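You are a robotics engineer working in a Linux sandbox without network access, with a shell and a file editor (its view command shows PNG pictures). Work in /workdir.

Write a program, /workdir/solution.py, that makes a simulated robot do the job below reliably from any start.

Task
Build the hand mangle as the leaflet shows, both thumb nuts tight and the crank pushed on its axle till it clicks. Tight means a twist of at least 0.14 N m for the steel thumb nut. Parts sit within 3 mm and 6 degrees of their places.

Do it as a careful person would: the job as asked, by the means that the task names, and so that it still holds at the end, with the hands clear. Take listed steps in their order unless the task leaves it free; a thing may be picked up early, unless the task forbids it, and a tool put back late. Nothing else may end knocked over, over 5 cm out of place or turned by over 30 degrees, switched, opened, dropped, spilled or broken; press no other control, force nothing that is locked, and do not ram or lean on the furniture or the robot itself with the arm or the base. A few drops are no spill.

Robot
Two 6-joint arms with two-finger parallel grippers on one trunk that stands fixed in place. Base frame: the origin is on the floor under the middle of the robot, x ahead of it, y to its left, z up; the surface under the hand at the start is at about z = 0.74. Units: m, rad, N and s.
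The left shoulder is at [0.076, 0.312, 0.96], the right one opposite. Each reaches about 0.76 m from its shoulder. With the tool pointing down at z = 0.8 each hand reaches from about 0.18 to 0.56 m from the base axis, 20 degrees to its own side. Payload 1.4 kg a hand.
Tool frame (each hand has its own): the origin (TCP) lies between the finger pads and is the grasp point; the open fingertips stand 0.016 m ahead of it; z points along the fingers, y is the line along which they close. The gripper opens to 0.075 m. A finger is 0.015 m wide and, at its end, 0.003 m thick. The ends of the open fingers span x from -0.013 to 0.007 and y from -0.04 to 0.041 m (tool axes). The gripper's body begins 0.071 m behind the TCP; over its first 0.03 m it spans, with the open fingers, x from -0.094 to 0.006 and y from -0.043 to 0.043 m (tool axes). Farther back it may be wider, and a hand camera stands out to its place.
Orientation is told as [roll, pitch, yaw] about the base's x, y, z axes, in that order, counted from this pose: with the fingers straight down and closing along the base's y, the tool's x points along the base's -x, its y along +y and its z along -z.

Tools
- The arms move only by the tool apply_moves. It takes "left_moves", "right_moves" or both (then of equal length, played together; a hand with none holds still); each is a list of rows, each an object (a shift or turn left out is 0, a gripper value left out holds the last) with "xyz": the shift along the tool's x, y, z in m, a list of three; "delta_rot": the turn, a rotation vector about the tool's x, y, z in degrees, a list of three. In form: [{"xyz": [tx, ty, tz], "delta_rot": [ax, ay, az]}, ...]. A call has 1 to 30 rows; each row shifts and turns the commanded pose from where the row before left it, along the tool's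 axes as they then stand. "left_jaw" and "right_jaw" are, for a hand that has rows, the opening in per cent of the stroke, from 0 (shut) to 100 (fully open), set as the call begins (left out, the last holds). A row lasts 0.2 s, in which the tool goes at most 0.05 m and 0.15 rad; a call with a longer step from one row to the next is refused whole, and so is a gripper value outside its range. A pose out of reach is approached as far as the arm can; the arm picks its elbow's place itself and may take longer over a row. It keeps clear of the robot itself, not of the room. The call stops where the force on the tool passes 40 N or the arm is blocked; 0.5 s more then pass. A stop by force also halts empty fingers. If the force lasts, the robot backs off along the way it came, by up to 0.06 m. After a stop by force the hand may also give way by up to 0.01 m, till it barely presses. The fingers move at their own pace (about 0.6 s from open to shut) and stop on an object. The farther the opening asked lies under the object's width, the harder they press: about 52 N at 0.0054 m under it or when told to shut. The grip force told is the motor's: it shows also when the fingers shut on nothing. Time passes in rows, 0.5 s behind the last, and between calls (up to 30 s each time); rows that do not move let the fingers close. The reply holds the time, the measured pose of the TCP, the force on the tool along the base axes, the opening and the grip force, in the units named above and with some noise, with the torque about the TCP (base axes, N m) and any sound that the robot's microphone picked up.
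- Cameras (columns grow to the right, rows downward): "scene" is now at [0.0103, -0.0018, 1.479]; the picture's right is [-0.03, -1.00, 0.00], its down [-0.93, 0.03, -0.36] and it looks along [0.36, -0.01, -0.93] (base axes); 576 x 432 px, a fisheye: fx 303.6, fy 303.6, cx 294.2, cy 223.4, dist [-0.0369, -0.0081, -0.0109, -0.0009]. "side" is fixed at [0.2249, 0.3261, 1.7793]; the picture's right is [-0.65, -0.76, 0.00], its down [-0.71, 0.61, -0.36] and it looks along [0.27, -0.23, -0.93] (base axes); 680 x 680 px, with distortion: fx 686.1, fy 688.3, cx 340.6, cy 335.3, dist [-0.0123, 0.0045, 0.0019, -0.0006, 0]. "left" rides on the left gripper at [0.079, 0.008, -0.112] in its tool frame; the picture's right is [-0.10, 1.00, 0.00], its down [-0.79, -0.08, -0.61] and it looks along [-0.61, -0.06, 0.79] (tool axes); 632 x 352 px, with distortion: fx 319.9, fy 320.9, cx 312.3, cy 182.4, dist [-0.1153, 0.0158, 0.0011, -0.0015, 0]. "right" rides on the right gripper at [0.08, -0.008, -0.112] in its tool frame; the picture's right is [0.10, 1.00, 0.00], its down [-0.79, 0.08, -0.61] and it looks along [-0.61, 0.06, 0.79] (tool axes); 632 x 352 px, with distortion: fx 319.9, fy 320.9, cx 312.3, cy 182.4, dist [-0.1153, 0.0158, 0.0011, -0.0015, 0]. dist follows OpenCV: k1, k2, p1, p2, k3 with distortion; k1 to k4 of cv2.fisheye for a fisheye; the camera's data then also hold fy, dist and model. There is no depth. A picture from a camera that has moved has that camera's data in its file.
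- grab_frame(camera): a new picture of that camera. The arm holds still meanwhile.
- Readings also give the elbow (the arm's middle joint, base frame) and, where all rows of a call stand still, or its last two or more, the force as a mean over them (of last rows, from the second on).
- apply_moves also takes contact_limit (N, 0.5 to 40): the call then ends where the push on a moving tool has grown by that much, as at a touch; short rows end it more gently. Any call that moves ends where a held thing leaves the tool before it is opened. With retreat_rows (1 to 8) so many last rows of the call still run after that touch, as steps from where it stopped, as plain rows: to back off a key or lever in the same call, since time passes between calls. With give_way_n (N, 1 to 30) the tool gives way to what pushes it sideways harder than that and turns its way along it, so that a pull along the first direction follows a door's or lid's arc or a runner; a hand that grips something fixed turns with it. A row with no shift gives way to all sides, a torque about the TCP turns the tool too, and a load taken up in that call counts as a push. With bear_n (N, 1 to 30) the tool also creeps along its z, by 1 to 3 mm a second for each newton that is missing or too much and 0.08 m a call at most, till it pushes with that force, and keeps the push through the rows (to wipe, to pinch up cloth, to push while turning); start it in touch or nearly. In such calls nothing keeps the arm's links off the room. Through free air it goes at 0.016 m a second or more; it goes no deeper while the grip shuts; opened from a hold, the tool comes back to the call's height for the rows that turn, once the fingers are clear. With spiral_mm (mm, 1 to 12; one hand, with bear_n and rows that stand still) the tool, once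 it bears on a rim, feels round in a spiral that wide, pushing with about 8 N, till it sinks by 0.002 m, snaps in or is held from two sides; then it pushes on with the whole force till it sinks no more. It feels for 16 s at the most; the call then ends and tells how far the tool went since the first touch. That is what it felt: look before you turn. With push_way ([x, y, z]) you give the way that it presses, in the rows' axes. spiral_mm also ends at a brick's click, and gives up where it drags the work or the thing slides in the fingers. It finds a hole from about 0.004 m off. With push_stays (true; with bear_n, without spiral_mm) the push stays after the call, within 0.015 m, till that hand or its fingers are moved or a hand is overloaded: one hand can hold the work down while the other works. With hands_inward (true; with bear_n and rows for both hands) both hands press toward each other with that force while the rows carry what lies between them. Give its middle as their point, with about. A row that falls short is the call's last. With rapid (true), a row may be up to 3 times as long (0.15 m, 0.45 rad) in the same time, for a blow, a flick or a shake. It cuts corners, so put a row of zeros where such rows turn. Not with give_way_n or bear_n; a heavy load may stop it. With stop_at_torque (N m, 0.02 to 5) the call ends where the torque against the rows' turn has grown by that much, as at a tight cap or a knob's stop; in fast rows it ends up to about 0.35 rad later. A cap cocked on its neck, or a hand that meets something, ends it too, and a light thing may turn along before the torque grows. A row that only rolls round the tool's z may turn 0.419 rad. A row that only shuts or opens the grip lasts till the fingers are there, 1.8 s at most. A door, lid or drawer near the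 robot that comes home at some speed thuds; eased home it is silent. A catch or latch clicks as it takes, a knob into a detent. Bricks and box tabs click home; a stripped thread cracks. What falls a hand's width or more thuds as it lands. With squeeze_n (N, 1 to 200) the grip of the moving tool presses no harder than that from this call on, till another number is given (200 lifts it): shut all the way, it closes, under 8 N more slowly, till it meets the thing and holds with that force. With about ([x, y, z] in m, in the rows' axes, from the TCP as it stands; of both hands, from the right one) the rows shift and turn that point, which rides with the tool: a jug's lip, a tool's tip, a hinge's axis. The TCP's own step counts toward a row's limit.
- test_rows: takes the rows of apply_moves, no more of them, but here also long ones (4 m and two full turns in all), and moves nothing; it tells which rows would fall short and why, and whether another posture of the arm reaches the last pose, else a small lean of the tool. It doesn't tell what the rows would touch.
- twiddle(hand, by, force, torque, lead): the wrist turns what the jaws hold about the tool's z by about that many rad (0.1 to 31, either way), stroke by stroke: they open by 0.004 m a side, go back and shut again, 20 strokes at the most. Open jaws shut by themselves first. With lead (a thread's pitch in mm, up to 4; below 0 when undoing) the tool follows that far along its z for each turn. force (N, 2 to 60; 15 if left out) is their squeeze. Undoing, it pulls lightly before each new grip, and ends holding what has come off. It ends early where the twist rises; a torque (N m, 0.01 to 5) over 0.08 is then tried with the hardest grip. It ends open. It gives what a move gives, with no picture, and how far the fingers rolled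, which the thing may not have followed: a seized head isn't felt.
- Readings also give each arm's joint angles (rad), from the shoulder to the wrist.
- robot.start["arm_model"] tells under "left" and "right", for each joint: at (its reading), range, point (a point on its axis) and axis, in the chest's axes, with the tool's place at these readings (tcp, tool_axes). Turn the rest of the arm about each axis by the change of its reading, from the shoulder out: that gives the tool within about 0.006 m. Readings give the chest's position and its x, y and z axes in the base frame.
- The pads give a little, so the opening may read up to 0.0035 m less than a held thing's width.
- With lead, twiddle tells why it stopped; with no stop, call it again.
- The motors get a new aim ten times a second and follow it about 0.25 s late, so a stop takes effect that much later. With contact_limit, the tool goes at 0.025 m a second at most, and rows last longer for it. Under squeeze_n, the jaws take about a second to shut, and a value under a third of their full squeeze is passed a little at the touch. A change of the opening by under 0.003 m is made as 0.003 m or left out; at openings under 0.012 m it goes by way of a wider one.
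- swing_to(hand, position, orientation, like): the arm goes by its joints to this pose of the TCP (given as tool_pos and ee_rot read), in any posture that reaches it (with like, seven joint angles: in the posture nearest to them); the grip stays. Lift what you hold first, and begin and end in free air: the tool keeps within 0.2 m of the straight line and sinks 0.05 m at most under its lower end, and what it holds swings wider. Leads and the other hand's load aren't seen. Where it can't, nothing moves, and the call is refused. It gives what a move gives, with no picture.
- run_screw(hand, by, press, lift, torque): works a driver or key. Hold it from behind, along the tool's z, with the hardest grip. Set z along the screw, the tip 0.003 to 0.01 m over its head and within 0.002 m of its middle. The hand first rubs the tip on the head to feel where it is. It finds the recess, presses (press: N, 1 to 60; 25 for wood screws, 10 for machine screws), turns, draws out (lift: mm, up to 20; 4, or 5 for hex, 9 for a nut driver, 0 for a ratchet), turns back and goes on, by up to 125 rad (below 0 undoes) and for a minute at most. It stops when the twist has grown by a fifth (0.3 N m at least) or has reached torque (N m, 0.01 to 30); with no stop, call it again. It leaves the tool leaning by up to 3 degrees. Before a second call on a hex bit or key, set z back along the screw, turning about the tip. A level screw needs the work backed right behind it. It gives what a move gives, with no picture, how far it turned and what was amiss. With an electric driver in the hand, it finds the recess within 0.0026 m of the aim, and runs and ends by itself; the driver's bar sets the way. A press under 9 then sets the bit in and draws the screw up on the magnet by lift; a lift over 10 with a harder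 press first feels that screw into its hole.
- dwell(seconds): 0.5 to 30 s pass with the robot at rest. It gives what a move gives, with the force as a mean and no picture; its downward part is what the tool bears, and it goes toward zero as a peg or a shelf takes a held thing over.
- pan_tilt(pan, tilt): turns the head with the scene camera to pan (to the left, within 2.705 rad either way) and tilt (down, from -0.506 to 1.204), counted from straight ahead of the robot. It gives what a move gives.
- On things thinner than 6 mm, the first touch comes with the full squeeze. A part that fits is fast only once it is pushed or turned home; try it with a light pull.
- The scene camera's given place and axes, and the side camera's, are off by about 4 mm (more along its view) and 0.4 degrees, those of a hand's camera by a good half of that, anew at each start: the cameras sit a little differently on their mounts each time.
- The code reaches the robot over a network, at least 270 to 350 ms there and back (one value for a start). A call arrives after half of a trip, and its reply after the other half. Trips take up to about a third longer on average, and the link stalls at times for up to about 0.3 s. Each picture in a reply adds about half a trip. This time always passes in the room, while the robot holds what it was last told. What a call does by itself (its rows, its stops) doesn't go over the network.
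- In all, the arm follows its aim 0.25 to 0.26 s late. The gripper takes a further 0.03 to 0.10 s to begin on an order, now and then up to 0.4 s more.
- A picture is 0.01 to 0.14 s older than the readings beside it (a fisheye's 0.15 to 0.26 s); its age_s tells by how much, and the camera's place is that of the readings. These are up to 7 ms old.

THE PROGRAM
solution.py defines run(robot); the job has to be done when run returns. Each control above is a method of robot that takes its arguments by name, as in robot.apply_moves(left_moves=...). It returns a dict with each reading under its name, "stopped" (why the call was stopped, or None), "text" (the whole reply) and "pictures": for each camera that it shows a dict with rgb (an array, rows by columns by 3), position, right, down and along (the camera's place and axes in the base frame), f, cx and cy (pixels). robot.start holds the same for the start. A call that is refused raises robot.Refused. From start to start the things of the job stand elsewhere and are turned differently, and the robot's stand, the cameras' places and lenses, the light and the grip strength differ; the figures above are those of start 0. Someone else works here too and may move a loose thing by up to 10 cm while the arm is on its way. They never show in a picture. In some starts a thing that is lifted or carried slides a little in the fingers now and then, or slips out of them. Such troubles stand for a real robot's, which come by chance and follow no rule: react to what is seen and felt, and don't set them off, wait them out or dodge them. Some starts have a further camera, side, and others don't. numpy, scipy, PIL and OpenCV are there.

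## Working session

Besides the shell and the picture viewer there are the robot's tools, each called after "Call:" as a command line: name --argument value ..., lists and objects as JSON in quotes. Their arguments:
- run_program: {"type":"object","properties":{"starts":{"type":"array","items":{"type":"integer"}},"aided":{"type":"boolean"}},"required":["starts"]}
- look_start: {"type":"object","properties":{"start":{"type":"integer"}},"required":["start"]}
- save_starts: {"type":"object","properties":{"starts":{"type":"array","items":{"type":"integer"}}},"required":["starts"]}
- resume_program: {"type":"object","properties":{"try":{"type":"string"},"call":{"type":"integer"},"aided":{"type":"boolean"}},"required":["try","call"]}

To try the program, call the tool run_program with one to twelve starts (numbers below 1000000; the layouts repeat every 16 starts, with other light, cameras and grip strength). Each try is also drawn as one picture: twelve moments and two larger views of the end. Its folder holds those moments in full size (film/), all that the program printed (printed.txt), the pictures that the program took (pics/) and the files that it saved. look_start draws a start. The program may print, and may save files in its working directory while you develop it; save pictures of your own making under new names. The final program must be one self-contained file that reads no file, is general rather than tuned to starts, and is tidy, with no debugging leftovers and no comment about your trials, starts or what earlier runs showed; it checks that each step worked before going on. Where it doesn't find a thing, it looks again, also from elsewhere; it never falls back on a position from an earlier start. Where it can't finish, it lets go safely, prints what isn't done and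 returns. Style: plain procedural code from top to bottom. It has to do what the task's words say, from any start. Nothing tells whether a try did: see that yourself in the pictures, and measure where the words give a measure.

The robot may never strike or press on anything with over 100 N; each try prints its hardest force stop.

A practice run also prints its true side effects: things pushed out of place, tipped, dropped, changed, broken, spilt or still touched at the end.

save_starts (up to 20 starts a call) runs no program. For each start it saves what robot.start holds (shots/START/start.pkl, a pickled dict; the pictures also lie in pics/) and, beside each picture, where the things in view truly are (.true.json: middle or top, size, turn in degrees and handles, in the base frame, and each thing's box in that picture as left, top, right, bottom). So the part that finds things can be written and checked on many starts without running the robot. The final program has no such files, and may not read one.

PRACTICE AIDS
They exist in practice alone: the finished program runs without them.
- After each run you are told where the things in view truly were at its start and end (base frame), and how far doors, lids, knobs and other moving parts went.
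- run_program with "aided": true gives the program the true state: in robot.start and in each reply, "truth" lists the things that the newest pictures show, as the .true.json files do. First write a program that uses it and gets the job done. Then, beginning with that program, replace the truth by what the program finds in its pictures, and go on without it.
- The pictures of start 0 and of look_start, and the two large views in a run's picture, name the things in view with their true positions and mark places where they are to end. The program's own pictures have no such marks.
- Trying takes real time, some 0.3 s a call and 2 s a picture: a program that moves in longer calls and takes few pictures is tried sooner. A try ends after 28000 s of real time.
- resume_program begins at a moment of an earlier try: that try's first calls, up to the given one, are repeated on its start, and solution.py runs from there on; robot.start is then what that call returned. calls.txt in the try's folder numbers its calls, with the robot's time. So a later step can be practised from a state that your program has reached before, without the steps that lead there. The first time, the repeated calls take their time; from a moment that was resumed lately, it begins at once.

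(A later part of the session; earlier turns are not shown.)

```bash
cd /workdir; cat src/e_moving.py src/g_start.py
```

```text
# ---------------------------------------------------------------- keeping clear

def balls(points, radius):
    points = np.reshape(points, (-1, 3))
    return np.c_[points, np.full(len(points), radius * MM)]


BODY_BALLS = np.vstack([
    balls(grid(np.linspace(-84, -3, 6), np.linspace(-35, 35, 6), [-77]) * MM, 12),
    balls(grid([-72, -44, -16], [-22, 0, 22], [-98]) * MM, 24), balls(grid([-44], [0], [-125]) * MM, 38),
    balls(grid([-44], [0], [-165, -220]) * MM, 54), balls(grid(np.arange(0, 70, 16), [0], [-122]) * MM, 17),
    balls(grid([82], [0], [-120]) * MM, 25)])
FINGER_BALLS = {s: np.vstack([balls(skin(FINGERS[s]['pieces'][:1], 4.5), 0), balls(skin(FINGERS[s]['pieces'][1:], 11), 1)])
                for s in BOTH}


def finger_balls(opening):
    return np.vstack([FINGER_BALLS[s] + [0, s * opening / 2, 0, 0] for s in BOTH])


def hand_balls(opening):
    return np.vstack([BODY_BALLS, finger_balls(opening)])


def laden_balls(hand):
    name, B = held(hand), hand_balls(arms[hand]['opening'])
    return np.vstack([B, balls(move(own_pose(name), SKIN[KINDS[name]]), 0)]) if name else B


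def arm_bodies(hand, q=None):
    """An arm's shapes, posed on the board."""
    T, elbow = tool(hand, q), chain(hand, arms[hand]['q'] if q is None else q)[0]
    fingers = [(FINGERS[s], T @ shift(EY * s * arms[hand]['opening'] / 2)) for s in BOTH]
    return [(PALM, T), (WRIST, T), (FOREARM, stand() @ elbow), *fingers]


def arm_zone(hand, q=None):
    """The room that the other arm has to leave to this one."""
    return [(HAND_ZONE, tool(hand, q)), arm_bodies(hand, q)[2]]


def obstacles(hand):
    """All that a hand has to keep clear of, but the other arm."""
    posed = dict(room=(ROOM, table()), trunk=(TRUNK, stand()), board=(SHAPES['board'], at()))
    posed.update({name: (shape_of(name), where(name)) for name, thing in things.items() if thing['hand'] != hand})
    if len(things) < len(KINDS):
        posed.update({name: (shape_of(name), T) for name, T in lost().items()}, unknown=(UNKNOWN, at()))
    return list(posed.values())


def clearance(T, B, posed, far=.03):
    """For each pose T: the gap between the balls B, carried by it, and the posed shapes (at most far)."""
    if np.size(T) / 16 * len(B) > 3e5:
        halves = np.array_split(np.reshape(T, (-1, 4, 4)), 2)
        return np.concatenate([clearance(half, B, posed, far) for half in halves]).reshape(np.shape(T)[:-2])
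    P = np.ascontiguousarray(move(np.reshape(T, (-1, 4, 4)), B[:, :3]).reshape(-1, 3).T, np.float32)
    radius = np.tile(B[:, 3], len(P.T) // len(B)).astype(np.float32)
    gap = np.full(len(radius), far)

    def near(i, V):
        low, high = V.min(0) - far, V.max(0) + far
        for k in (2, 1, 0):
            i = i[np.abs(P[k, i] - (low[k] + high[k]) / 2) < (high[k] - low[k]) / 2 + radius[i]]
        return i

    everywhere = np.arange(len(radius))
    for body, M in posed:
        some = near(everywhere, move(M, body['V']))
        for c in body['pieces'] if len(some) else ():
            i = near(some, move(M, c['V']))
            gap[i] = np.minimum(gap[i], outside([c], move(inv(M), P[:, i].T)) - radius[i])
    return gap.reshape(np.shape(T)[:-2] + (len(B),)).min(-1)


# ---------------------------------------------------------------- moving the arms
# The joints are soft and have friction, so each trails its command by a lag that depends on the way it last moved.

WIND_UP = np.array([8, 20, 20, 14, 10, 10]) * 1e-3
WEIGHTS = dict(frame=1.7, lower_roller=3.3, upper_roller=3.4, bar=1.)


class Stopped(Exception):
    """A move ended early."""


def note(reply):
    for hand, arm in arms.items():
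        arm.update(q=inverse(hand, read_tool(reply, hand))[0], opening=reply[hand + '_opening'])
    world['clicks'] += 'click' in str(reply.get('heard'))
    return reply


def strides(hand, path):
    T = forward(hand, path)
    return untwist(inv(T[:-1]) @ T[1:])


def lengths(steps, shift_per_row, turn_per_row):
    return np.maximum(np.linalg.norm(steps[:, :3], axis=1) / shift_per_row, np.linalg.norm(steps[:, 3:], axis=1) / turn_per_row)


def between(path, s):
    return np.array([np.interp(s, np.arange(len(path)), column) for column in np.transpose(path)]).T


def rows_along(hand, path):
    """Rows that take the command along a path. The robot rounds each row, and the next one makes up for that."""
    T, rows = forward(hand, arms[hand]['aim']), []
    for goal in forward(hand, path):
        x = untwist(inv(T) @ goal)
        xyz, degrees = x[:3].round(4), (x[3:] / DEG).round(2)
        rows.append(dict(xyz=xyz.tolist(), delta_rot=degrees.tolist()))
        T = T @ twist(np.r_[xyz, degrees * DEG])
    arms[hand]['aim'] = inverse(hand, T)[0]
    return rows


def play(robot, aims, **options):
    """Commands joint angles, a row at a time; aims holds a path for each hand that moves."""
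    paths = {hand: np.vstack([arms[hand]['aim'], np.clip(path, Q_LOW + .005, Q_HIGH - .005)]) for hand, path in aims.items()}
    cuts = np.max([lengths(strides(hand, path), .045, .14) for hand, path in paths.items()], axis=0).astype(int) + 1
    s = np.cumsum(np.repeat(1 / cuts, cuts))
    for first in range(0, len(s), 30):
        rows = {hand + '_moves': rows_along(hand, between(path, s[first:first + 30])) for hand, path in paths.items()}
        reply = note(robot.apply_moves(**rows, **options))
        if reply['stopped']:
            for hand in aims:
                lose_aim(hand)
            raise Stopped(reply['stopped'])
    return reply


def play_together(robot, paths):
    count = max(len(path) for path in paths.values())
    return play(robot, {hand: between(path, np.linspace(0, len(path) - 1, count)) for hand, path in paths.items()})


def relax(hand):
    """The command under which the arm stays where it is without pressing on anything."""
    return arms[hand]['q'] - arms[hand]['lag'].mean(0)


def burden(hand, q):
    """What to add to the command for the arm to bear the thing that it holds."""
    name = held(hand)
    if not name:
        return 0
    return jacobian(hand, q, move(own_pose(name), shape_of(name)['mid']))[..., 2, :] * WEIGHTS.get(KINDS[name], .4) / STIFFNESS


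def lose_aim(hand):
    arms[hand].update(aim=relax(hand) + burden(hand, arms[hand]['q']), adrift=True)


def regain_aim(robot, hand):
    """After a call that moved the command by itself, sets it anew. The hand has to be in free air."""
    arm = arms[hand]
    if arm['adrift']:
        T = forward(hand, arm['aim'])
        note(robot.swing_to(hand=hand, position=T[:3, 3].tolist(), like=np.insert(arm['aim'], 2, 0).tolist(),
                            orientation=Rotation.from_matrix((T @ DOWN)[:3, :3]).as_euler('xyz').tolist()))
        arm['adrift'] = False


def paced(hand, corners, speed=.03):
    """Rows along straight lines in the joints, with a gentle start and end; speed is in m a row."""
    dense = between(corners, np.linspace(0, len(corners) - 1, 20 * len(corners) - 19))
    s = np.r_[0, np.cumsum(lengths(strides(hand, dense), speed, speed * 4.2) + 1e-9)]
    count = int(s[-1]) + 2
    pace = np.cumsum(np.minimum(np.minimum(np.arange(count), np.arange(count)[::-1]) + 1, 2))
    return between(dense, np.interp(pace / pace[-1] * s[-1], s, np.arange(len(dense))))


def ahead_of(hand, path):
    """The commands under which the readings follow the path; also each joint's last way and how far it went so."""
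    arm = arms[hand]
    way = (arm['aim'] > relax(hand) + burden(hand, arm['q'])).astype(int)
    turned_at, extreme, aims = arm['q'].copy(), arm['q'].copy(), []
    for q in path:
        onward = (q - extreme) * (2 * way - 1)
        turning = onward < -1e-3
        way = np.where(turning, 1 - way, way)
        turned_at, extreme = np.where(turning, extreme, turned_at), np.where(turning | (onward > 0), q, extreme)
        aims.append(q - arm['lag'][way, np.arange(6)])
    return np.array(aims) + burden(hand, path), way, np.abs(extreme - turned_at)


def glide(robot, hand, path, free=True, **options):
    """Leads the readings along the path. From a move in free air it learns the joints' lag."""
    arm = arms[hand]
    if (np.minimum(path - Q_LOW, Q_HIGH - path) < -.04).any():
        raise Stopped('out of reach')
    aims, way, run = ahead_of(hand, path)
    play(robot, {hand: np.vstack([aims, aims[-1]])}, **options)
    if free:
        if np.abs(arm['q'] - path[-1]).max() > .08:
            lose_aim(hand)
            raise Stopped('off course')
        j = np.flatnonzero(run > .7 * WIND_UP)
        usual = np.array([SAG + DRAG, SAG - DRAG])[way[j], j]
        arm['lag'][way[j], j] = np.clip((arm['q'] - arm['aim'] + burden(hand, arm['q']))[j], usual - .02, usual + .02)


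def line(hand, start, end, step):
    """The joints' rows for a straight move of the tool."""
    x = untwist(inv(start) @ end)
    count = int(lengths(x[None], step, step * 6)[0]) + 1
    return joints(hand, start @ twist(np.outer(np.arange(1, count + 1) / count, x)))[0]


def run_up(hand, T, way, run):
    """A path that ends with a straight run to T along the way, and in which every joint arrives with its known lag."""
    start = shift(-way * run) @ T
    first, second, last = joints(hand, np.array([shift(-way * .009) @ start, start, T]))[0]
    sense = np.where(last - second > -1e-3, 1, -1)
    wound = second - sense * np.maximum(sense * (second - first), WIND_UP - np.abs(last - second))
    return np.vstack([paced(hand, [arms[hand]['q'], wound], .012), between([wound, second], [.33, .67, 1]),
                      line(hand, start, T, max(.003, run / 6))])


def raised(q, angle):
    """The arm lifted at the shoulder, the tool still pointing about the same way."""
    return np.clip(q + np.multiply.outer(angle, [0, -1, 0, 1, 0, 0]), Q_LOW + .05, Q_HIGH - .05)


def sampled(hand, corners, step):
    """Joint angles along straight lines in the joints, the tool going about step from one to the next."""
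    dense = between(corners, np.linspace(0, len(corners) - 1, 20 * len(corners) - 19))
    s = np.r_[0, np.cumsum(lengths(strides(hand, dense), step, step * 8) + 1e-9)]
    return between(dense, np.interp(np.linspace(0, s[-1], int(s[-1]) + 3), s, np.arange(len(dense))))


def way_costs(hand, ways, step):
    """What each way costs, by its length and by how near it comes to anything."""
    runs, B = [sampled(hand, way, step) for way in ways], laden_balls(hand)
    T = tool(hand, np.vstack(runs))
    gaps = clearance(T, np.vstack([B[:len(BODY_BALLS)], B[len(BODY_BALLS)::2]]), obstacles(hand) + arm_zone(OTHER[hand]))
    return np.array([step * (1 + 2 * (np.maximum(.028 - gap, 0) / .01) ** 2).sum() + max(min(gap[0], gap[-1], .012) - gap.min(), 0) / .004
                     for gap in np.split(gaps, np.cumsum([len(run) for run in runs])[:-1])])


def route(hand, goal):
    """Corners of the cheapest clear way in the joints from here to the goal."""
    q, lifts = arms[hand]['q'], np.array([0, .08, .17, .28, .42, .6])
    ways = np.array([[q, raised(q, a), raised(goal, b), goal] for a, b in grid(lifts, lifts) if abs(a - b) < .45])
    ways = ways[np.argsort(way_costs(hand, ways, .04))[:6]]
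    return ways[way_costs(hand, ways, .008).argmin()]


def park_pose(hand):
    return inverse(hand, at(300, 520 * SIDE[hand], 1010) @ turn(EZ, .6 * SIDE[hand]) @ turn(EY, -.3) @ DOWN)[0]


def park(robot, hand):
    if np.abs(arms[hand]['q'] - park_pose(hand)).max() > .2:
        regain_aim(robot, hand)
        glide(robot, hand, paced(hand, route(hand, park_pose(hand))))


def travel(robot, hand, goal):
    """Takes a hand to the joint angles goal. The other one makes way, unless it is at work."""
    if not arms[OTHER[hand]]['busy'] and not held(OTHER[hand]):
        park(robot, OTHER[hand])
    regain_aim(robot, hand)
    glide(robot, hand, paced(hand, route(hand, goal)))


def jaw(hand, opening):
    return {hand + '_jaw': float(np.clip(opening / .075, 0, 1) * 100)}


def set_jaws(robot, hand, opening, rows=2, **options):
    return play(robot, {hand: [arms[hand]['aim']] * rows}, **jaw(hand, opening), **options)


def straight(robot, hand, T, step=.012, **options):
    glide(robot, hand, line(hand, tool(hand), T, step), False, **options)


def miss(hand, T, point=(0, 0, 0)):
    """How far a point of the tool is from where it would be at the tool pose T."""
    return move(tool(hand), point) - move(T, point)


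def arrive(robot, hand, T):
    """Comes to T along the fingers, and does so again while the readings show the fingertips beside it."""
    for _ in range(3):
        glide(robot, hand, run_up(hand, T, T[:3, 2], .02))
        if np.linalg.norm(np.cross(miss(hand, T, .01 * EZ), T[:3, 2])) < .0015:
            break


def pressing(hand, q, force, point=(0, 0, 0)):
    """What to add to the command at the joint angles q for a point of the tool to press with a force (board's axes)."""
    return force @ stand()[:3, :3] @ jacobian(hand, q, point)[..., :3, :] / STIFFNESS


def pushing(hand, T, force, point=(0, 0, 0), step=.005):
    """The commands for a straight move to T at whose end a point of the tool presses with a force."""
    aims = ahead_of(hand, line(hand, tool(hand), T, step))[0]
    aims = aims[np.minimum(np.arange(max(len(aims), 4) + 1), len(aims) - 1)] + pressing(hand, arms[hand]['q'], force, point)
    return aims + np.outer([.75, .5, .25] + [0] * (len(aims) - 3), arms[hand]['aim'] - aims[0])


# ---------------------------------------------------------------- looking from somewhere

def viewpoints(hand, target, distance, posed):
    """Places from which a hand's camera has a point in the part of its picture that the fingers leave free.
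    Returns their tool poses and joint angles, how well each can be taken, and bearing, elevation, distance and pan."""
    toward = target - move(stand(), [.06, .3 * SIDE[hand], .96])
    looks = grid(np.arange(-80, 81, 20) * DEG, np.array([15, 28, 41, 55, 70]) * DEG, [.85, 1, 1.25], np.array([0, -22, 22]) * DEG)
    aside, elevation, far, pan = looks.T
    sight = turn(EZ, np.arctan2(toward[1], toward[0]) + aside) @ turn(EY, elevation) @ pose(np.array([[0, 0, 1], [1, 0, 0], [0, 1, 0]]))
    T = shift(target) @ sight @ shift(np.outer(-far * distance, EZ)) @ turn(EY, pan) @ turn(EX, -15 * DEG) @ inv(arms[hand]['eye'])
    q, room = joints(hand, T, False)
    near = np.argsort(-room)[:max((room > .05).sum(), 10)]
    gap = clearance(T[near], np.vstack([hand_balls(arms[hand]['opening']), finger_balls(0)]), posed)
    worth = 30 * np.minimum(room[near] - .15, 0) + 300 * (gap - .03) - 50 * ((room[near] < .05) | (gap < .012))
    return T[near], q[near], worth - .1 * np.abs(q[near] - arms[hand]['q']).sum(1), looks[near]


def look_from(robot, hand, q):
    """Takes an empty hand to the joint angles q and shuts the fingers, which then hide least, once they have been sighted."""
    travel(robot, hand, q)
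    opening = 0 if arms[hand]['sighted'] else .075
    if abs(arms[hand]['opening'] - opening) > .01:
        set_jaws(robot, hand, opening, 4)


def view(robot, target, distance=.25, hands=tuple(SIDE), askew=0):
    """Looks at a point from a good place; askew (rad) asks for a view more from one side."""
    best = []
    for hand in hands:
        T, q, worth, looks = viewpoints(hand, target, distance, obstacles(hand))
        aside, elevation, far, pan = looks.T
        rays = target + unit((T @ arms[hand]['eye'])[:, :3, 3] - target)[:, None] * np.arange(.05, .2, .01)[:, None]
        score = (worth + 80 * clearance(shift(rays), balls(np.zeros(3), 0), obstacles(hand), .012).min(1) -
                 (aside - askew) ** 2 - 3 * (elevation - 55 * DEG) ** 2 - 8 * (far - 1) ** 2 - 4 * pan ** 2 -
                 2 * np.linalg.norm(target - move(stand(), [.06, .3 * SIDE[hand], .75])))
        best.append((score.max(), hand, q[score.argmax()]))
    score, hand, q = max(best, key=lambda option: option[0])
    look_from(robot, hand, q)
    return look(robot, hand)


def imagined(hand, T):
    """Stands in for the picture that a hand would take with its tool at T."""
    view = T @ arms[hand]['eye']
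    return dict(arms[hand]['lens'], hand=hand, view=view, up=view[2, :3], other_arm=arm_bodies(OTHER[hand]),
                opening=arms[hand]['opening'] if held(hand) else 0)


def telling_points(name):
    """The points of a thing whose places matter: of a round one, those on its axis."""
    V, axis = shape_of(name)['V'], AXIS.get(KINDS[name])
    return V if axis is None else np.outer(V @ axis, axis)


def vantage(hand, name, target, known, posed):
    """Where a hand's camera adds most to what is known of a thing's twist: that view's score, and the joint angles."""
    T, q, worth, looks = viewpoints(hand, target, .22 + shape_of(name)['radius'] / 3, posed)
    V = telling_points(name)
    A = np.concatenate([np.broadcast_to(np.eye(3), (len(V), 3, 3)), np.cross(np.eye(3)[:, None], V).transpose(1, 2, 0)], 2)
    lever, prior = np.einsum('nij,nik->jk', A, A) / len(V), np.diag(spread(4, 100) ** -2.)
    chosen = peaks(worth - 3 * looks[:, 2], looks * [1, 1, 0, 1], .3, 40)
    doubts = [np.trace(np.linalg.solve(prior + (known + insight(imagined(hand, T[i]), name)) / 4, lever)) for i in chosen]
    score = .3 * worth[chosen] - np.log(doubts)
    return score.max(), q[chosen[score.argmax()]]


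# ---------------------------------------------------------------- finding the kit

JIG_PLACES = dict(
    frame_1=at(FRAME_JIGS[0], 195) @ turn(EZ, np.pi / 2), frame_2=at(FRAME_JIGS[1], 195) @ turn(EZ, np.pi / 2),
    lower_roller=at(-65, ROLLER_JIGS[0], 17) @ turn(EZ, -np.pi / 2), upper_roller=at(-65, ROLLER_JIGS[1], 17) @ turn(EZ, -np.pi / 2),
    bar=at(*BAR_JIG, 8))


def find_board(robot):
    """Finds the board with the head camera."""
    for tilt in (1.1, .95, 1.2):
        note(robot.pan_tilt(pan=0, tilt=tilt))
        note(robot.dwell(seconds=.5))
        pic = take_picture(robot, 'scene')
        forget('head', spread(4, 8))
        forget('stand', np.array([60, 80, 4, .1, .1, 100]) * 1e-3)
        put('base', at(), spread(.01, .01))
        for name, T in JIG_PLACES.items():
            put(name, T, spread(1, 15) * ON_FLAT)
        if digest(pic, 20000)['match'] > .35:
            return True
    return False


SURVEY = np.array([(x, y, 0) for x, y in ((-60, 140), (-110, 290), (-245, 310), (-245, 170), (-245, 20), (-70, -130), (-245, -130),
                                          (-245, -270), (-245, -390), (-100, -385), (30, -400), (70, -260))]) * MM


def survey(robot):
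    """Looks over the whole board, left hand first."""
    for target in SURVEY:
        view(robot, target, .22 if target[0] < -.1 else .26, ['left' if target[1] > -.05 else 'right'])
    return True


def find(robot, name):
    """Looks round until a thing is found, beginning where it was last."""
    beside = np.array([[-.1, .43, 0], [-.1, -.47, 0], [.11, -.4, 0], [.09, .2, 0], [.09, -.1, 0]])
    targets = np.vstack([SURVEY, move(table(), beside)])
    if name in world['last']:
        last = move(world['last'][name], shape_of(name)['mid'])
        targets = np.vstack([[last] * 2, targets[np.argsort(np.linalg.norm(targets - last, axis=1))]])
    for count, target in enumerate([*targets, *targets]):
        askew = .6 * (-1) ** (count + count // len(targets))
        vote = discover(name, album)
        if .05 < vote < .7:
            place = middle(name)
            del things[name]
            view(robot, place, .19 + SHAPES[KINDS[name]]['radius'] / 2, askew=askew)
            vote = discover(name, album)
        if vote > (.35 if count < len(targets) else .2):
            return True
        things.pop(name, None)
        view(robot, target, .24, askew=askew)
    return False


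def find_all(robot):
    """Finds the things whose place is not known, the large ones first. Tells whether all are found."""
    return all([name in things or find(robot, name) for name in sorted(KINDS, key=lambda name: -shape_of(name)['radius'])])
```

```bash
cd /workdir; cat src/f_planning.py src/h_handling.py
```

```text
# ---------------------------------------------------------------- where the parts go, and how to hold them

def pair(kind, z, x=0, flip=0):
    return [(kind, at(x, STUD_Y, z)), (kind, at(-x, -STUD_Y, z) @ turn(EZ, flip))]


# The leaflet's steps, in their order.
SEATS = [('pan', at(z=BASE_TOP)), *pair('frame', BASE_TOP, flip=np.pi), *pair('lower_bearing', 44),
         ('lower_roller', at(z=64.5)), ('upper_roller', at(z=98.5)), *pair('upper_bearing', 100.4), *pair('buffer', 119),
         ('bar', at(z=135)), *pair('nut', 149, STUD_X), ('apron', at(SOCKET_X, 0, BASE_TOP)), ('crank', at(0, -117, 98.5))]
# How far before its seat a part first meets its guides, and how far before it the fingers may let go (mm).
ENTRY = dict(pan=6, frame=136, lower_bearing=72, lower_roller=57.5, upper_roller=23.5, upper_bearing=15.6, buffer=9,
             bar=23, nut=9, apron=14, crank=21)
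LET_GO = dict(pan=(0, 3), lower_bearing=(0, 10, 22, 36), upper_bearing=(0, 4, 7), nut=(8,), crank=(8,))
SYMMETRY = dict(dict.fromkeys(('pan', 'lower_bearing', 'upper_bearing', 'bar', 'apron'), turns(EZ, 2)),
                frame=turns(EZ, 1), crank=turns(EZ, 1), nut=turns(EZ, 24), upper_roller=turns(EY, 36),
                lower_roller=products(turns(EZ, 2), turns(EY, 36)),
                buffer=products(turns(EZ, 24), about(8 * MM * EZ, turns(EX, 2))))
# A pinch: its point, the line that the fingers close along, the width there, and how much less it is liked.
BEARING_PINCHES = ([((x, 0, z), EY, 26, (z - 9) / 30 + abs(x) / 40) for x in (-5, 0, 5) for z in (9, 12, 15, 18)] +
                   [((0, y, z), EX, 26, .2 + (z - 9) / 30) for y in (-10, 10) for z in (9, 12, 15)])
ROLLER_PINCHES = [((0, y, 0), EX, 34, abs(y) / 120) for y in range(-60, 61, 20)]
PINCHES = dict(
    pan=[((0, y, z), EX, 55.6, abs(y) / 200 + z / 100) for y in range(-60, 61, 20) for z in (12, 16)],
    frame=[((0, 0, z), EX, 56, .1) for z in (60, 80)] + [((x, 0, z), EY, 15.6, 0) for x in (-18, 18) for z in (55, 70, 82)],
    lower_bearing=BEARING_PINCHES, upper_bearing=BEARING_PINCHES, lower_roller=ROLLER_PINCHES, upper_roller=ROLLER_PINCHES,
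    buffer=[((0, 0, z), EY, 20.2, (z - 8) / 20) for z in (8, 10, 12)] + [((0, 0, 8), EZ, 16, .2)],
    bar=[((0, y, z), EX, 54, abs(y) / 150) for y in range(-60, 61, 20) for z in (7, 10)],
    nut=[((0, 0, z), EY, 24, (z - 11) / 30) for z in (11, 13)] + [((0, 0, 8.5), EZ, 17, .3)],
    apron=[((0, y, 51.6), turn(EY, a * DEG)[:3, 0], 39.6, abs(y) / 200 + abs(a) / 100)
           for y in range(-60, 61, 20) for a in (-28, -20, -12, 0, 12, 20, 28)] + [((0, y, 25), EX, 12, .3) for y in (-42, 42)] +
          [((x, y, 51.6), EZ, 8.2, .6) for x in (-15, 15) for y in range(-66, 67, 33)],
    crank=[((0, -15, z), EY, 6.7, .1) for z in (-25, -35)] + [((0, -10.5, 0), EY, 21, .3)] +
          [((0, y, -60), EZ, 24, .1) for y in (-32, -45)] + [((0, -10, 0), EX, 24, 0), ((0, -15, -35), EX, 23.2, 0)],
    board=[((-125, y, z), EY, 42.6, z / 20) for y in ROLLER_JIGS for z in (8.5, 9.5, 10.5, 11.5)] +
          [((x, APRON_JIG, z), EY, 26.8, z / 20) for x in (-27, -15) for z in (8.5, 10, 11.5)])
PINCH_AT, OPEN_WIDER, RELEASE_WIDER = 10 * MM, 14 * MM, 7 * MM
HANDLE_ROOM = box((-95, 30), (APRON_JIG - 32, APRON_JIG + 32), (0, 60), 'brown')
grasp_lists = {}


def grasps(kind):
    """The tool poses in a shape's frame at which the fingers fit round it, with widths and dislikes."""
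    if kind not in grasp_lists:
        rows = []
        for point, axis, width, dislike in PINCHES[kind]:
            ways = products(bend(EY, axis), turns(EY, 36), turns(EZ, 2))
            G = at(*point) @ ways @ shift(-PINCH_AT * EZ)
            fits = np.min([clearance(G @ shift(-back * EZ), hand_balls(min(width * MM + OPEN_WIDER, .075)),
                                     [(SHAPES[kind], at())], .005) for back in (0, .015)], axis=0) > .002
            fits &= clearance(G, finger_balls(width * MM + .002), [(SHAPES[kind], at())], .005) > -.0005
            rows += [(g, width * MM, dislike) for g in G[fits]]
        grasp_lists[kind] = [np.array(column) for column in zip(*rows)]
    return grasp_lists[kind]


def way_in(kind):
    return EY if kind == 'crank' else -EZ


def seat_poses(kind, seat):
    return seat @ (turns(EY, 24) if kind == 'crank' else SYMMETRY[kind])


def ease(hand, T, openings, posed, later=None):
    """Rates runs of tool poses T[run, step]: 1 for ample reach and room, below 0 where it can't be done.
    With later, the board is thought of as moved by that pose."""
    room = joints(hand, T if later is None else later @ T, False)[1].min(1)
    score = np.minimum(room - .03, 0) - 1
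    for step in range(T.shape[1]):
        live = (room > .03) & (score > 0 if step else True)
        for opening in np.unique(openings[live, step]):
            i = np.flatnonzero(live & (openings[:, step] == opening))
            gap = clearance(T[i, step], BODY_BALLS, posed, .01) / .01
            gap[gap > 0] = np.minimum(gap[gap > 0], clearance(T[i[gap > 0], step], finger_balls(opening), posed, .004) / .004)
            score[i] = np.minimum(score[i], gap) if step else np.minimum(gap, (room[i] - .03) / .12)
    return score


def pick_ease(hand, T, width, posed, later=None):
    """Rates taking hold at the tool poses T: coming in along the fingers, and lifting."""
    runs = np.stack([T, T @ at(z=-25), at(z=25) @ T], 1)
    return ease(hand, runs, np.minimum(width[:, None] + [OPEN_WIDER, OPEN_WIDER, 0], .075), posed, later)


def seat_ease(hand, kind, T, width, posed, later=None):
    """Rates the tool poses T at a part's seat, and tells how far before the seat to let go."""
    scores, drops, way = [], np.array(LET_GO.get(kind, [0])) * MM, way_in(kind)
    for drop in drops:
        end, entry = shift(-way * drop) @ T, shift(-way * (ENTRY[kind] + 14) * MM) @ T
        runs = np.stack([end, end @ at(z=-25), shift(-way * (ENTRY[kind] * MM + drop) / 2) @ T, entry], 1)
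        score = ease(hand, runs, width[:, None] + [RELEASE_WIDER, RELEASE_WIDER, 0, 0], posed, later)
        scores.append(np.where(score > 0, score * (1 - drop / .05), score))
    return np.max(scores, axis=0), drops[np.argmax(scores, axis=0)]


def surroundings(but, later=None, built=0):
    """The obstacles but some; with built, as they will be when so many steps are done."""
    back = at() if later is None else inv(later)
    posed = [(ROOM, back @ table()), (TRUNK, back @ stand())] + [(SHAPES['board'], at())] * ('board' not in but)
    done = [kind for kind, seat in SEATS[:built]]
    posed += [(shape_of(name), own_pose(name)) for name, thing in things.items() if name not in but and not thing['hand']
              and (thing['seat'] is not None or KINDS[name] not in done or KINDS[name] == KINDS[but[0]])]
    return posed + [(SHAPES[kind], own_pose('base') @ seat) for kind, seat in SEATS[len(built_in()):built]]


def pick_table(hand, name, later=None):
    """For each grasp: its rating where the thing lies now, and the best of its like tool poses."""
    G, width, dislike = grasps(KINDS[name])
    T = (own_pose(name) @ SYMMETRY[KINDS[name]])[None] @ G[:, None]
    score = np.full(T.shape[:2], -1.)
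    down = T[..., 2, 2] < -.2
    score[down] = pick_ease(hand, T[down], np.broadcast_to(width[:, None], down.shape)[down], surroundings([name], later), later)
    best = (score - .2 * strain(hand, T, later)).argmax(1)
    return score[np.arange(len(G)), best], T[np.arange(len(G)), best]


def strain(hand, T, later=None):
    """How far the wrist is from its middle, and the tool from pointing down."""
    q = joints(hand, T if later is None else later @ T, False)[0]
    return .15 * q[..., 5] ** 2 + .3 * (q[..., 4] - np.pi / 2) ** 2 + 1 + T[..., 2, 2]


def seat_table(hand, name, step, later=None):
    """For each grasp: its rating at the step's seat, the best of its like tool poses, and the gap to let go at."""
    kind, seat = SEATS[step]
    G, width, dislike = grasps(kind)
    T = seat_poses(kind, own_pose('base') @ seat)[None] @ G[:, None]
    score, drop = np.full(T.shape[:2], -1.), np.zeros(T.shape[:2])
    down = T[..., 2, 2] < dict(nut=-.995, apron=.1).get(kind, -.2)
    score[down], drop[down] = seat_ease(hand, kind, T[down], np.broadcast_to(width[:, None], down.shape)[down],
                                        surroundings([name], later, step), later)
    best = np.arange(len(G)), (score - .2 * strain(hand, T, later)).argmax(1)
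    return score[best], T[best], drop[best]


def together(*scores):
    low = np.min(scores, axis=0)
    return np.where(low > 0, np.sqrt(np.abs(low)) + .3 * np.mean(scores, axis=0), low - 5)


def direct_plan(name, step, later=None):
    """The best way to take a thing from where it lies straight to the step's seat."""
    G, width, dislike = grasps(KINDS[name])
    plans = []
    for hand in SIDE:
        taking, take = pick_table(hand, name, later)
        setting, goal, drop = seat_table(hand, name, step, later)
        score = together(taking, setting) - .5 * dislike - .1 * strain(hand, goal, later) - .05 * strain(hand, take, later)
        j = score.argmax()
        plans.append(dict(score=score[j], hand=hand, take=inv(own_pose(name)) @ take[j], width=width[j],
                          goal=goal[j], grasp=G[j], drop=drop[j]))
    return max(plans, key=lambda plan: plan['score'])


def grounded(kind, T):
    return shift(-((T[..., 2, :3] @ SHAPES[kind]['V'].T).min(-1) + T[..., 2, 3])[..., None] * EZ) @ T


def rests(kind):
    """The poses in which a shape stands firmly on a flat top, the usual one first."""
    tipped = dict(crank=[90], apron=[0, 73.9, -73.9]).get(kind, [])
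    T = grounded(kind, np.array([*turn(EY, np.array(tipped + [0, 90, 180, 270]) * DEG), *turn(EX, [np.pi / 2, -np.pi / 2])]))
    P = move(T, SKIN[kind])
    aside = np.where(P[..., 2:] < .0016, (P - P.mean(1, keepdims=True)) @ turns(EZ, 12)[:, :3, 0].T, -1).max(1).min(1)
    return T[(aside > .14 * P[..., 2].mean(1)) | (np.arange(len(T)) == 0)]


def flat_ease(T, width):
    """Rates tool poses by the hand's room over a flat top at height 0."""
    def room(B):
        return (T[..., 2, :3] @ B[:, :3].T + T[..., 2, 3:] - B[:, 3]).min(-1)
    fingers = room(balls([finger['V'] for finger in FINGERS.values()], 0)) - np.abs(T[..., 2, 1]) * (width + OPEN_WIDER) / 2
    return np.minimum(np.minimum(room(BODY_BALLS) / .01, fingers / .004), 1)


def reach_ease(hand, T, later=None):
    room = joints(hand, T if later is None else later @ T, False)[1]
    return np.minimum((room - .06) / .15, 1)


def free_places(name, rest):
    """Poses on the board in which a thing would lie well clear of the others."""
    kind = KINDS[name]
    centred = shift(-move(rest, SHAPES[kind]['mid']) * [1, 1, 0])
    T = products(shift(grid(np.arange(-200, 61, 32), np.arange(-330, 320, 32), [0]) * MM), turns(EZ, 12), centred)
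    points = move(rest, SKIN[kind][::len(SKIN[kind]) // 50 + 1])
    P = move(T, points) / MM
    T = T[((P[..., 0] > BOARD_X[0] + 20) & (P[..., 0] < BOARD_X[1] - 5) & (P[..., 1] > BOARD_Y[0] + 10) & (P[..., 1] < BOARD_Y[1] - 10)).all(1)]
    others = [(dict(SHAPES['board'], pieces=SHAPES['board']['pieces'][1:] + [HANDLE_ROOM]), at())] + surroundings([name])[3:]
    gap = clearance(T, balls(points, 0), others, .025)
    return T[gap > .01], gap[gap > .01] / .025


def staging_plan(name, step, later=None):
    """The best way to lay a thing down anew so that it can go to its seat from there, or be set upright."""
    kind = KINDS[name]
    G, width, dislike = grasps(kind)
    tilts = np.array([0, -10, 10, -20, 20] if SHAPES[kind]['radius'] < .03 else [0]) * DEG
    R = rests(kind)
    # put_down[rest, tilt, grasp]: the tool's pose as the thing, tilted about the line of the pinch, touches the top
    put_down = grounded(kind, R[:, None, None] @ G @ turn(EY, tilts)[:, None] @ inv(G)) @ G
    putting = np.minimum(flat_ease(put_down, width), np.where(np.abs(put_down[..., 2, 1]) < .6, 1 - np.abs(tilts)[:, None] * 1.8, -1))
    lying = flat_ease(R[:, None] @ G, width)
    taking, take = zip(*(pick_table(hand, name) for hand in SIDE))
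    setting = np.array([seat_table(hand, name, step, later)[0] for hand in SIDE])
    hands, plans = list(SIDE), []
    for r, rest in enumerate(R):
        onward = together(*np.broadcast_arrays(lying[r], setting))
        if r:
            onward = np.maximum(onward - 1, together(lying[r], putting[0].max(0)) - 2.6)
        now = together(*np.broadcast_arrays(np.array(taking), putting[r].max(0))) - .5 * dislike
        if now.max() < -4 or onward.max() < -4:
            continue
        places, roomy = free_places(name, rest)
        ranked, then = [], None if r else later
        for liking, poses, moved in ((now, put_down[r, putting[r].argmax(0), np.arange(len(G))], None), (onward - .5 * dislike, rest @ G, then)):
            options = [(h, j) for h in range(2) for j in peaks(liking[h], np.c_[G[:, :3, 1:3].reshape(-1, 6), G[:, :3, 3] * 10], .2, 7) if liking[h, j] > -4]
            T = np.array([places @ poses[j] for h, j in options])
            score = np.array([liking[h, j] + 1.5 * reach_ease(hands[h], t, moved) - .1 * strain(hands[h], t, moved) for (h, j), t in zip(options, T)])
            ranked.append((np.array(options)[score.argmax(0)], T[score.argmax(0), np.arange(len(places))], score.max(0)))
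        (first, goal, a), (second, again, b) = ranked
        far = np.linalg.norm(places[:, :3, 3] - middle(name), axis=1)
        total = a + .7 * b + .5 * roomy - .6 * far
        for i in peaks(total, places[:, :2, [0, 3]].reshape(-1, 4) * [.05, 1, .05, 1], .02, 25):
            (h, j), (k, m) = first[i], second[i]
            here = pick_ease(hands[h], at(z=1) @ goal[i][None], width[[j]], surroundings([name]))[0]
            next_time = pick_ease(hands[k], again[i][None], width[[m]], surroundings([name], then), then)[0]
            plans.append(dict(score=total[i] + together(here) + .2 * together(next_time), possible=here > 0, hand=hands[h],
                              take=inv(own_pose(name)) @ take[h][j], width=width[j], goal=goal[i], grasp=G[j], rest=places[i] @ rest))
    return max((plan for plan in plans if plan['possible']), key=lambda plan: plan['score'], default=None)


def handle_plan(hand, later, but=()):
    """The best hold on a jig for one hand to move the board by later, with some things thought away."""
    G, width, dislike = grasps('board')
    own = np.flatnonzero((G[:, 1, 3] * SIDE[hand] > 0) & (G[:, 2, 2] < -.2))
    G, width = G[own], width[own]
    runs, openings = np.stack([G, G @ at(z=-25), G], 1), width[:, None] + [OPEN_WIDER, OPEN_WIDER, 0]
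    scores = [ease(hand, runs, openings, surroundings([*but, 'board'], moved), moved) for moved in (None, later)]
    # the command has to lead the soft wrist by much, and must still be within the joints' range
    q = joints(hand, np.array([G, later @ G]), False)[0]
    lead = pressing(hand, q, 12 * (unit(move(later, G[0, :3, 3]) - G[0, :3, 3]) + EZ))
    spare = np.minimum(np.minimum(q + lead - Q_LOW, Q_HIGH - q - lead).min((0, 2)), 0)
    j = (together(*scores) - dislike[own] + 3 * spare - np.abs(lead).max((0, 2))).argmax()
    return dict(score=together(*scores)[j], take=G[j], width=width[j])


# ---------------------------------------------------------------- taking hold and letting go

SQUEEZE = dict(buffer=15)
SLIDE = np.array([4, 1.5, 4, 100, 150, 60]) * 1e-3


def hover(robot, hand, T, width):
    """Brings the open fingers just before the tool pose T, and looks."""
    q, room = joints(hand, T @ shift(np.outer([.05, .043, .036], -EZ)))
    travel(robot, hand, q[np.minimum(room, .03).argmax()])
    glide(robot, hand, run_up(hand, T @ at(z=-28), T[:3, 2], .012), **jaw(hand, width + OPEN_WIDER))
    look(robot, hand)


def come_to(robot, hand, name, plan):
    """Brings the open fingers round a thing. Tells whether the thing was there as planned."""
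    planned, V = own_pose(name), shape_of(name)['V']
    hover(robot, hand, planned @ plan['take'], plan['width'])
    if name not in things or np.linalg.norm(move(own_pose(name), V) - move(planned, V), axis=1).max() > .006:
        return False
    arrive(robot, hand, own_pose(name) @ plan['take'])
    return True


def pick(robot, name, plan):
    """Grips a thing and lifts it. Tells whether it is held."""
    hand, arm = plan['hand'], arms[plan['hand']]
    if not come_to(robot, hand, name, plan):
        return False
    lying = own_pose(name) @ plan['take'] @ inv(plan['grasp'])
    set_jaws(robot, hand, 0, 6, squeeze_n=SQUEEZE.get(KINDS[name], 200))
    album.clear()
    if not -.003 - .004 * (KINDS[name] in SQUEEZE) < arm['opening'] - plan['width'] < .002:
        if arm['opening'] < .002:
            world['misses'].append((KINDS[name], middle(name)))
        let_go(robot, hand, plan['width'] + OPEN_WIDER)
        del things[name]
        return False
    # the pads centre the thing and square it up; along them it stays where it was
    off = untwist(inv(tool(hand)) @ lying @ plan['grasp']) * [1, 0, 1, 0, 1, 0]
    put(name, twist(off) @ inv(plan['grasp']), np.array([1, .6, 1, 15, 30, 15]) * 1e-3, hand)
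    arm.update(grip=arm['opening'], origin=dict(plan, goal=tool(hand), rest=lying))
    withdraw(robot, hand, name, .035)
    return True


def let_go(robot, hand, opening):
    """Opens the fingers without a jerk and draws back along them until they are clear."""
    play(robot, {hand: between([arms[hand]['aim'], relax(hand)], [.5, 1])})
    set_jaws(robot, hand, opening)
    name = held(hand)
    if name:
        put(name, where(name), spread(2, 30))
    T = tool(hand) @ shift(np.outer([*np.arange(.035, .1, .01), .028, .02], -EZ))
    room = np.minimum(clearance(T, hand_balls(opening), obstacles(hand), .012), joints(hand, T)[1])
    straight(robot, hand, T[room.argmax()], .007)
    album.clear()


def check_grip(robot, name, eyes):
    """Looks at a held thing, which may have slid in the fingers. Tells whether it looks as it should."""
    arm = arms[things[name]['hand']]
    if arm['opening'] < .6 * arm['grip']:
        raise Stopped('slipped out')
    unsettle(name, np.array([1.2, .1, 1.2, 3, 20, 3]) * 1e-3)
    match, amount = confirm([look(robot, hand) for hand in eyes], name, SLIDE)
    return match > .25 or amount < 15


def carrying(name, poses, near, axis=None):
    """The tool pose, as like the one given as can be, that brings a held thing to one of the poses.
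    The thing may be turned about its axis."""
    options = poses @ inv(own_pose(name))
    best = (options[:, :3, :3] * near[:3, :3]).sum((1, 2)).argmax()
    if axis is None:
        return options[best]
    angle = untwist(near @ inv(options[best]))[3:] @ poses[best, :3, :3] @ axis
    return poses[best] @ turn(axis, angle) @ inv(own_pose(name))


def lay_down(robot, name, plan):
    """Sets a held thing down at its planned place."""
    hand, kind = plan['hand'], KINDS[name]
    poses = plan['goal'] @ inv(plan['grasp']) @ SYMMETRY[kind]
    travel(robot, hand, joints(hand, at(z=35) @ carrying(name, poses, plan['goal'], AXIS.get(kind)))[0])
    check_grip(robot, name, [hand])
    T = carrying(name, poses, plan['goal'], AXIS.get(kind))
    glide(robot, hand, run_up(hand, at(z=9) @ T, -EZ, .012))
    straight(robot, hand, at(z=-1.5) @ T, .003)
    off = untwist(where(name) @ inv(T @ own_pose(name)))[5] * EZ
    there = about(middle(name), spin(off)) @ shift((middle(name) - move(T @ own_pose(name), shape_of(name)['mid'])) * [1, 1, 0])
    let_go(robot, hand, plan['width'] + OPEN_WIDER)
    put(name, there @ plan['rest'], spread(2, 2 / shape_of(name)['radius']) * ON_FLAT)
    look(robot, hand)


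def restage(robot, name, step, later=None):
    """Lays a thing down anew, better for the step. Tells whether there was a way to."""
    plan = staging_plan(name, step, later)
    if plan and pick(robot, name, plan):
        lay_down(robot, name, plan)
    return plan is not None


def free_hands(robot):
    """After a stop: draws the hands back, and puts what one still holds where it was taken from."""
    note(robot.dwell(seconds=.6))
    album.clear()
    for hand, arm in arms.items():
        name = held(hand)
        if name and arm['opening'] < .6 * arm['grip']:
            world['last'][name] = grounded(KINDS[name], where(name))
            del things[name]
        elif name:
            withdraw(robot, hand, name)
            lay_down(robot, name, arm['origin'])
        elif arm['adrift'] or arm['busy']:
            let_go(robot, hand, arm['opening'] + RELEASE_WIDER)
        arm['busy'] = False


def withdraw(robot, hand, name, least=.01):
    """Takes a held thing straight out of the guides that it may be in."""
    back = -way_in(KINDS[name]) if middle(name)[2] > .04 else EZ
    lifts = np.arange(least, .17, .01)
    gaps = clearance(shift(np.outer(lifts, back)) @ where(name), balls(SKIN[KINDS[name]], 0), surroundings([name]))
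    straight(robot, hand, shift(back * lifts[np.argmax(gaps > .008)]) @ tool(hand), .008)


# ---------------------------------------------------------------- moving the board

def drag_board(robot, goal, tolerance):
    """Moves the board by its jigs until the robot stands at goal on it. Tells whether it got there."""
    for hand, arm in arms.items():
        plan = handle_plan(hand, stand() @ inv(goal))
        hover(robot, hand, plan['take'], plan['width'])
        arrive(robot, hand, at(z=-1.5) @ plan['take'])
        arm['busy'] = True
        set_jaws(robot, hand, 0, 4, squeeze_n=200)
        if not -.003 < arm['opening'] - plan['width'] < .002:
            raise Stopped('no hold on the board')
    grips, pulls = {hand: tool(hand) for hand in SIDE}, dict.fromkeys(SIDE, 5.)
    for _ in range(30):
        if board_error(goal) < tolerance or any(arm['opening'] < .02 for arm in arms.values()):
            break
        haul(robot, grips, twist(untwist(stand() @ inv(goal)) * min(1, .015 / board_error(goal)) * [1, 1, 0, 0, 0, 1]), pulls)
    play(robot, {hand: between([arms[hand]['aim'], relax(hand)], [.25, .5, .75, 1]) for hand in SIDE})
    follow_board(grips)
    for hand, arm in arms.items():
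        let_go(robot, hand, arm['opening'] + OPEN_WIDER)
    for hand, arm in arms.items():
        arm['busy'] = False
        look(robot, hand)
    return board_error(goal) < 2 * tolerance


def haul(robot, grips, step, pulls):
    """Moves the gripped board by one step, learning the pull that this takes. Pulling upward too eases the friction."""
    ways = {hand: unit((step @ T - T)[:3, 3]) for hand, T in grips.items()}
    play_together(robot, {hand: pushing(hand, step @ grips[hand], pulls[hand] * ways[hand] + (pulls[hand] + 2) * EZ, PINCH_AT * EZ, .004)
                          for hand in SIDE})
    for hand in SIDE:
        pulls[hand] = np.clip(pulls[hand] - 80 * miss(hand, step @ grips[hand], PINCH_AT * EZ) @ ways[hand], 0, 13)
    follow_board(grips)


def follow_board(grips):
    """Reckons where the board is from the two hands that hold it."""
    holds, tips = (move(np.array(poses), PINCH_AT * EZ) * [1, 1, 0] for poses in ([*grips.values()], [tool(hand) for hand in SIDE]))
    swing = about(holds.mean(0), bend(unit(holds[1] - holds[0]), unit(tips[1] - tips[0])))
    world['stand'] = inv(shift((tips - holds).mean(0)) @ swing) @ stand()
    world['X'][SLOT['stand']] = 0
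    loosen('stand', np.array([1.5, 1.5, 0, 0, 0, 4]) * 1e-3)


def board_error(goal):
    """How far the mangle's base is from where it would be with the robot standing at goal."""
    ends = np.array([[0, .13, 0], [0, -.13, 0]])
    return np.linalg.norm((move(stand() @ inv(goal), ends) - ends)[:, :2], axis=1).max()
```

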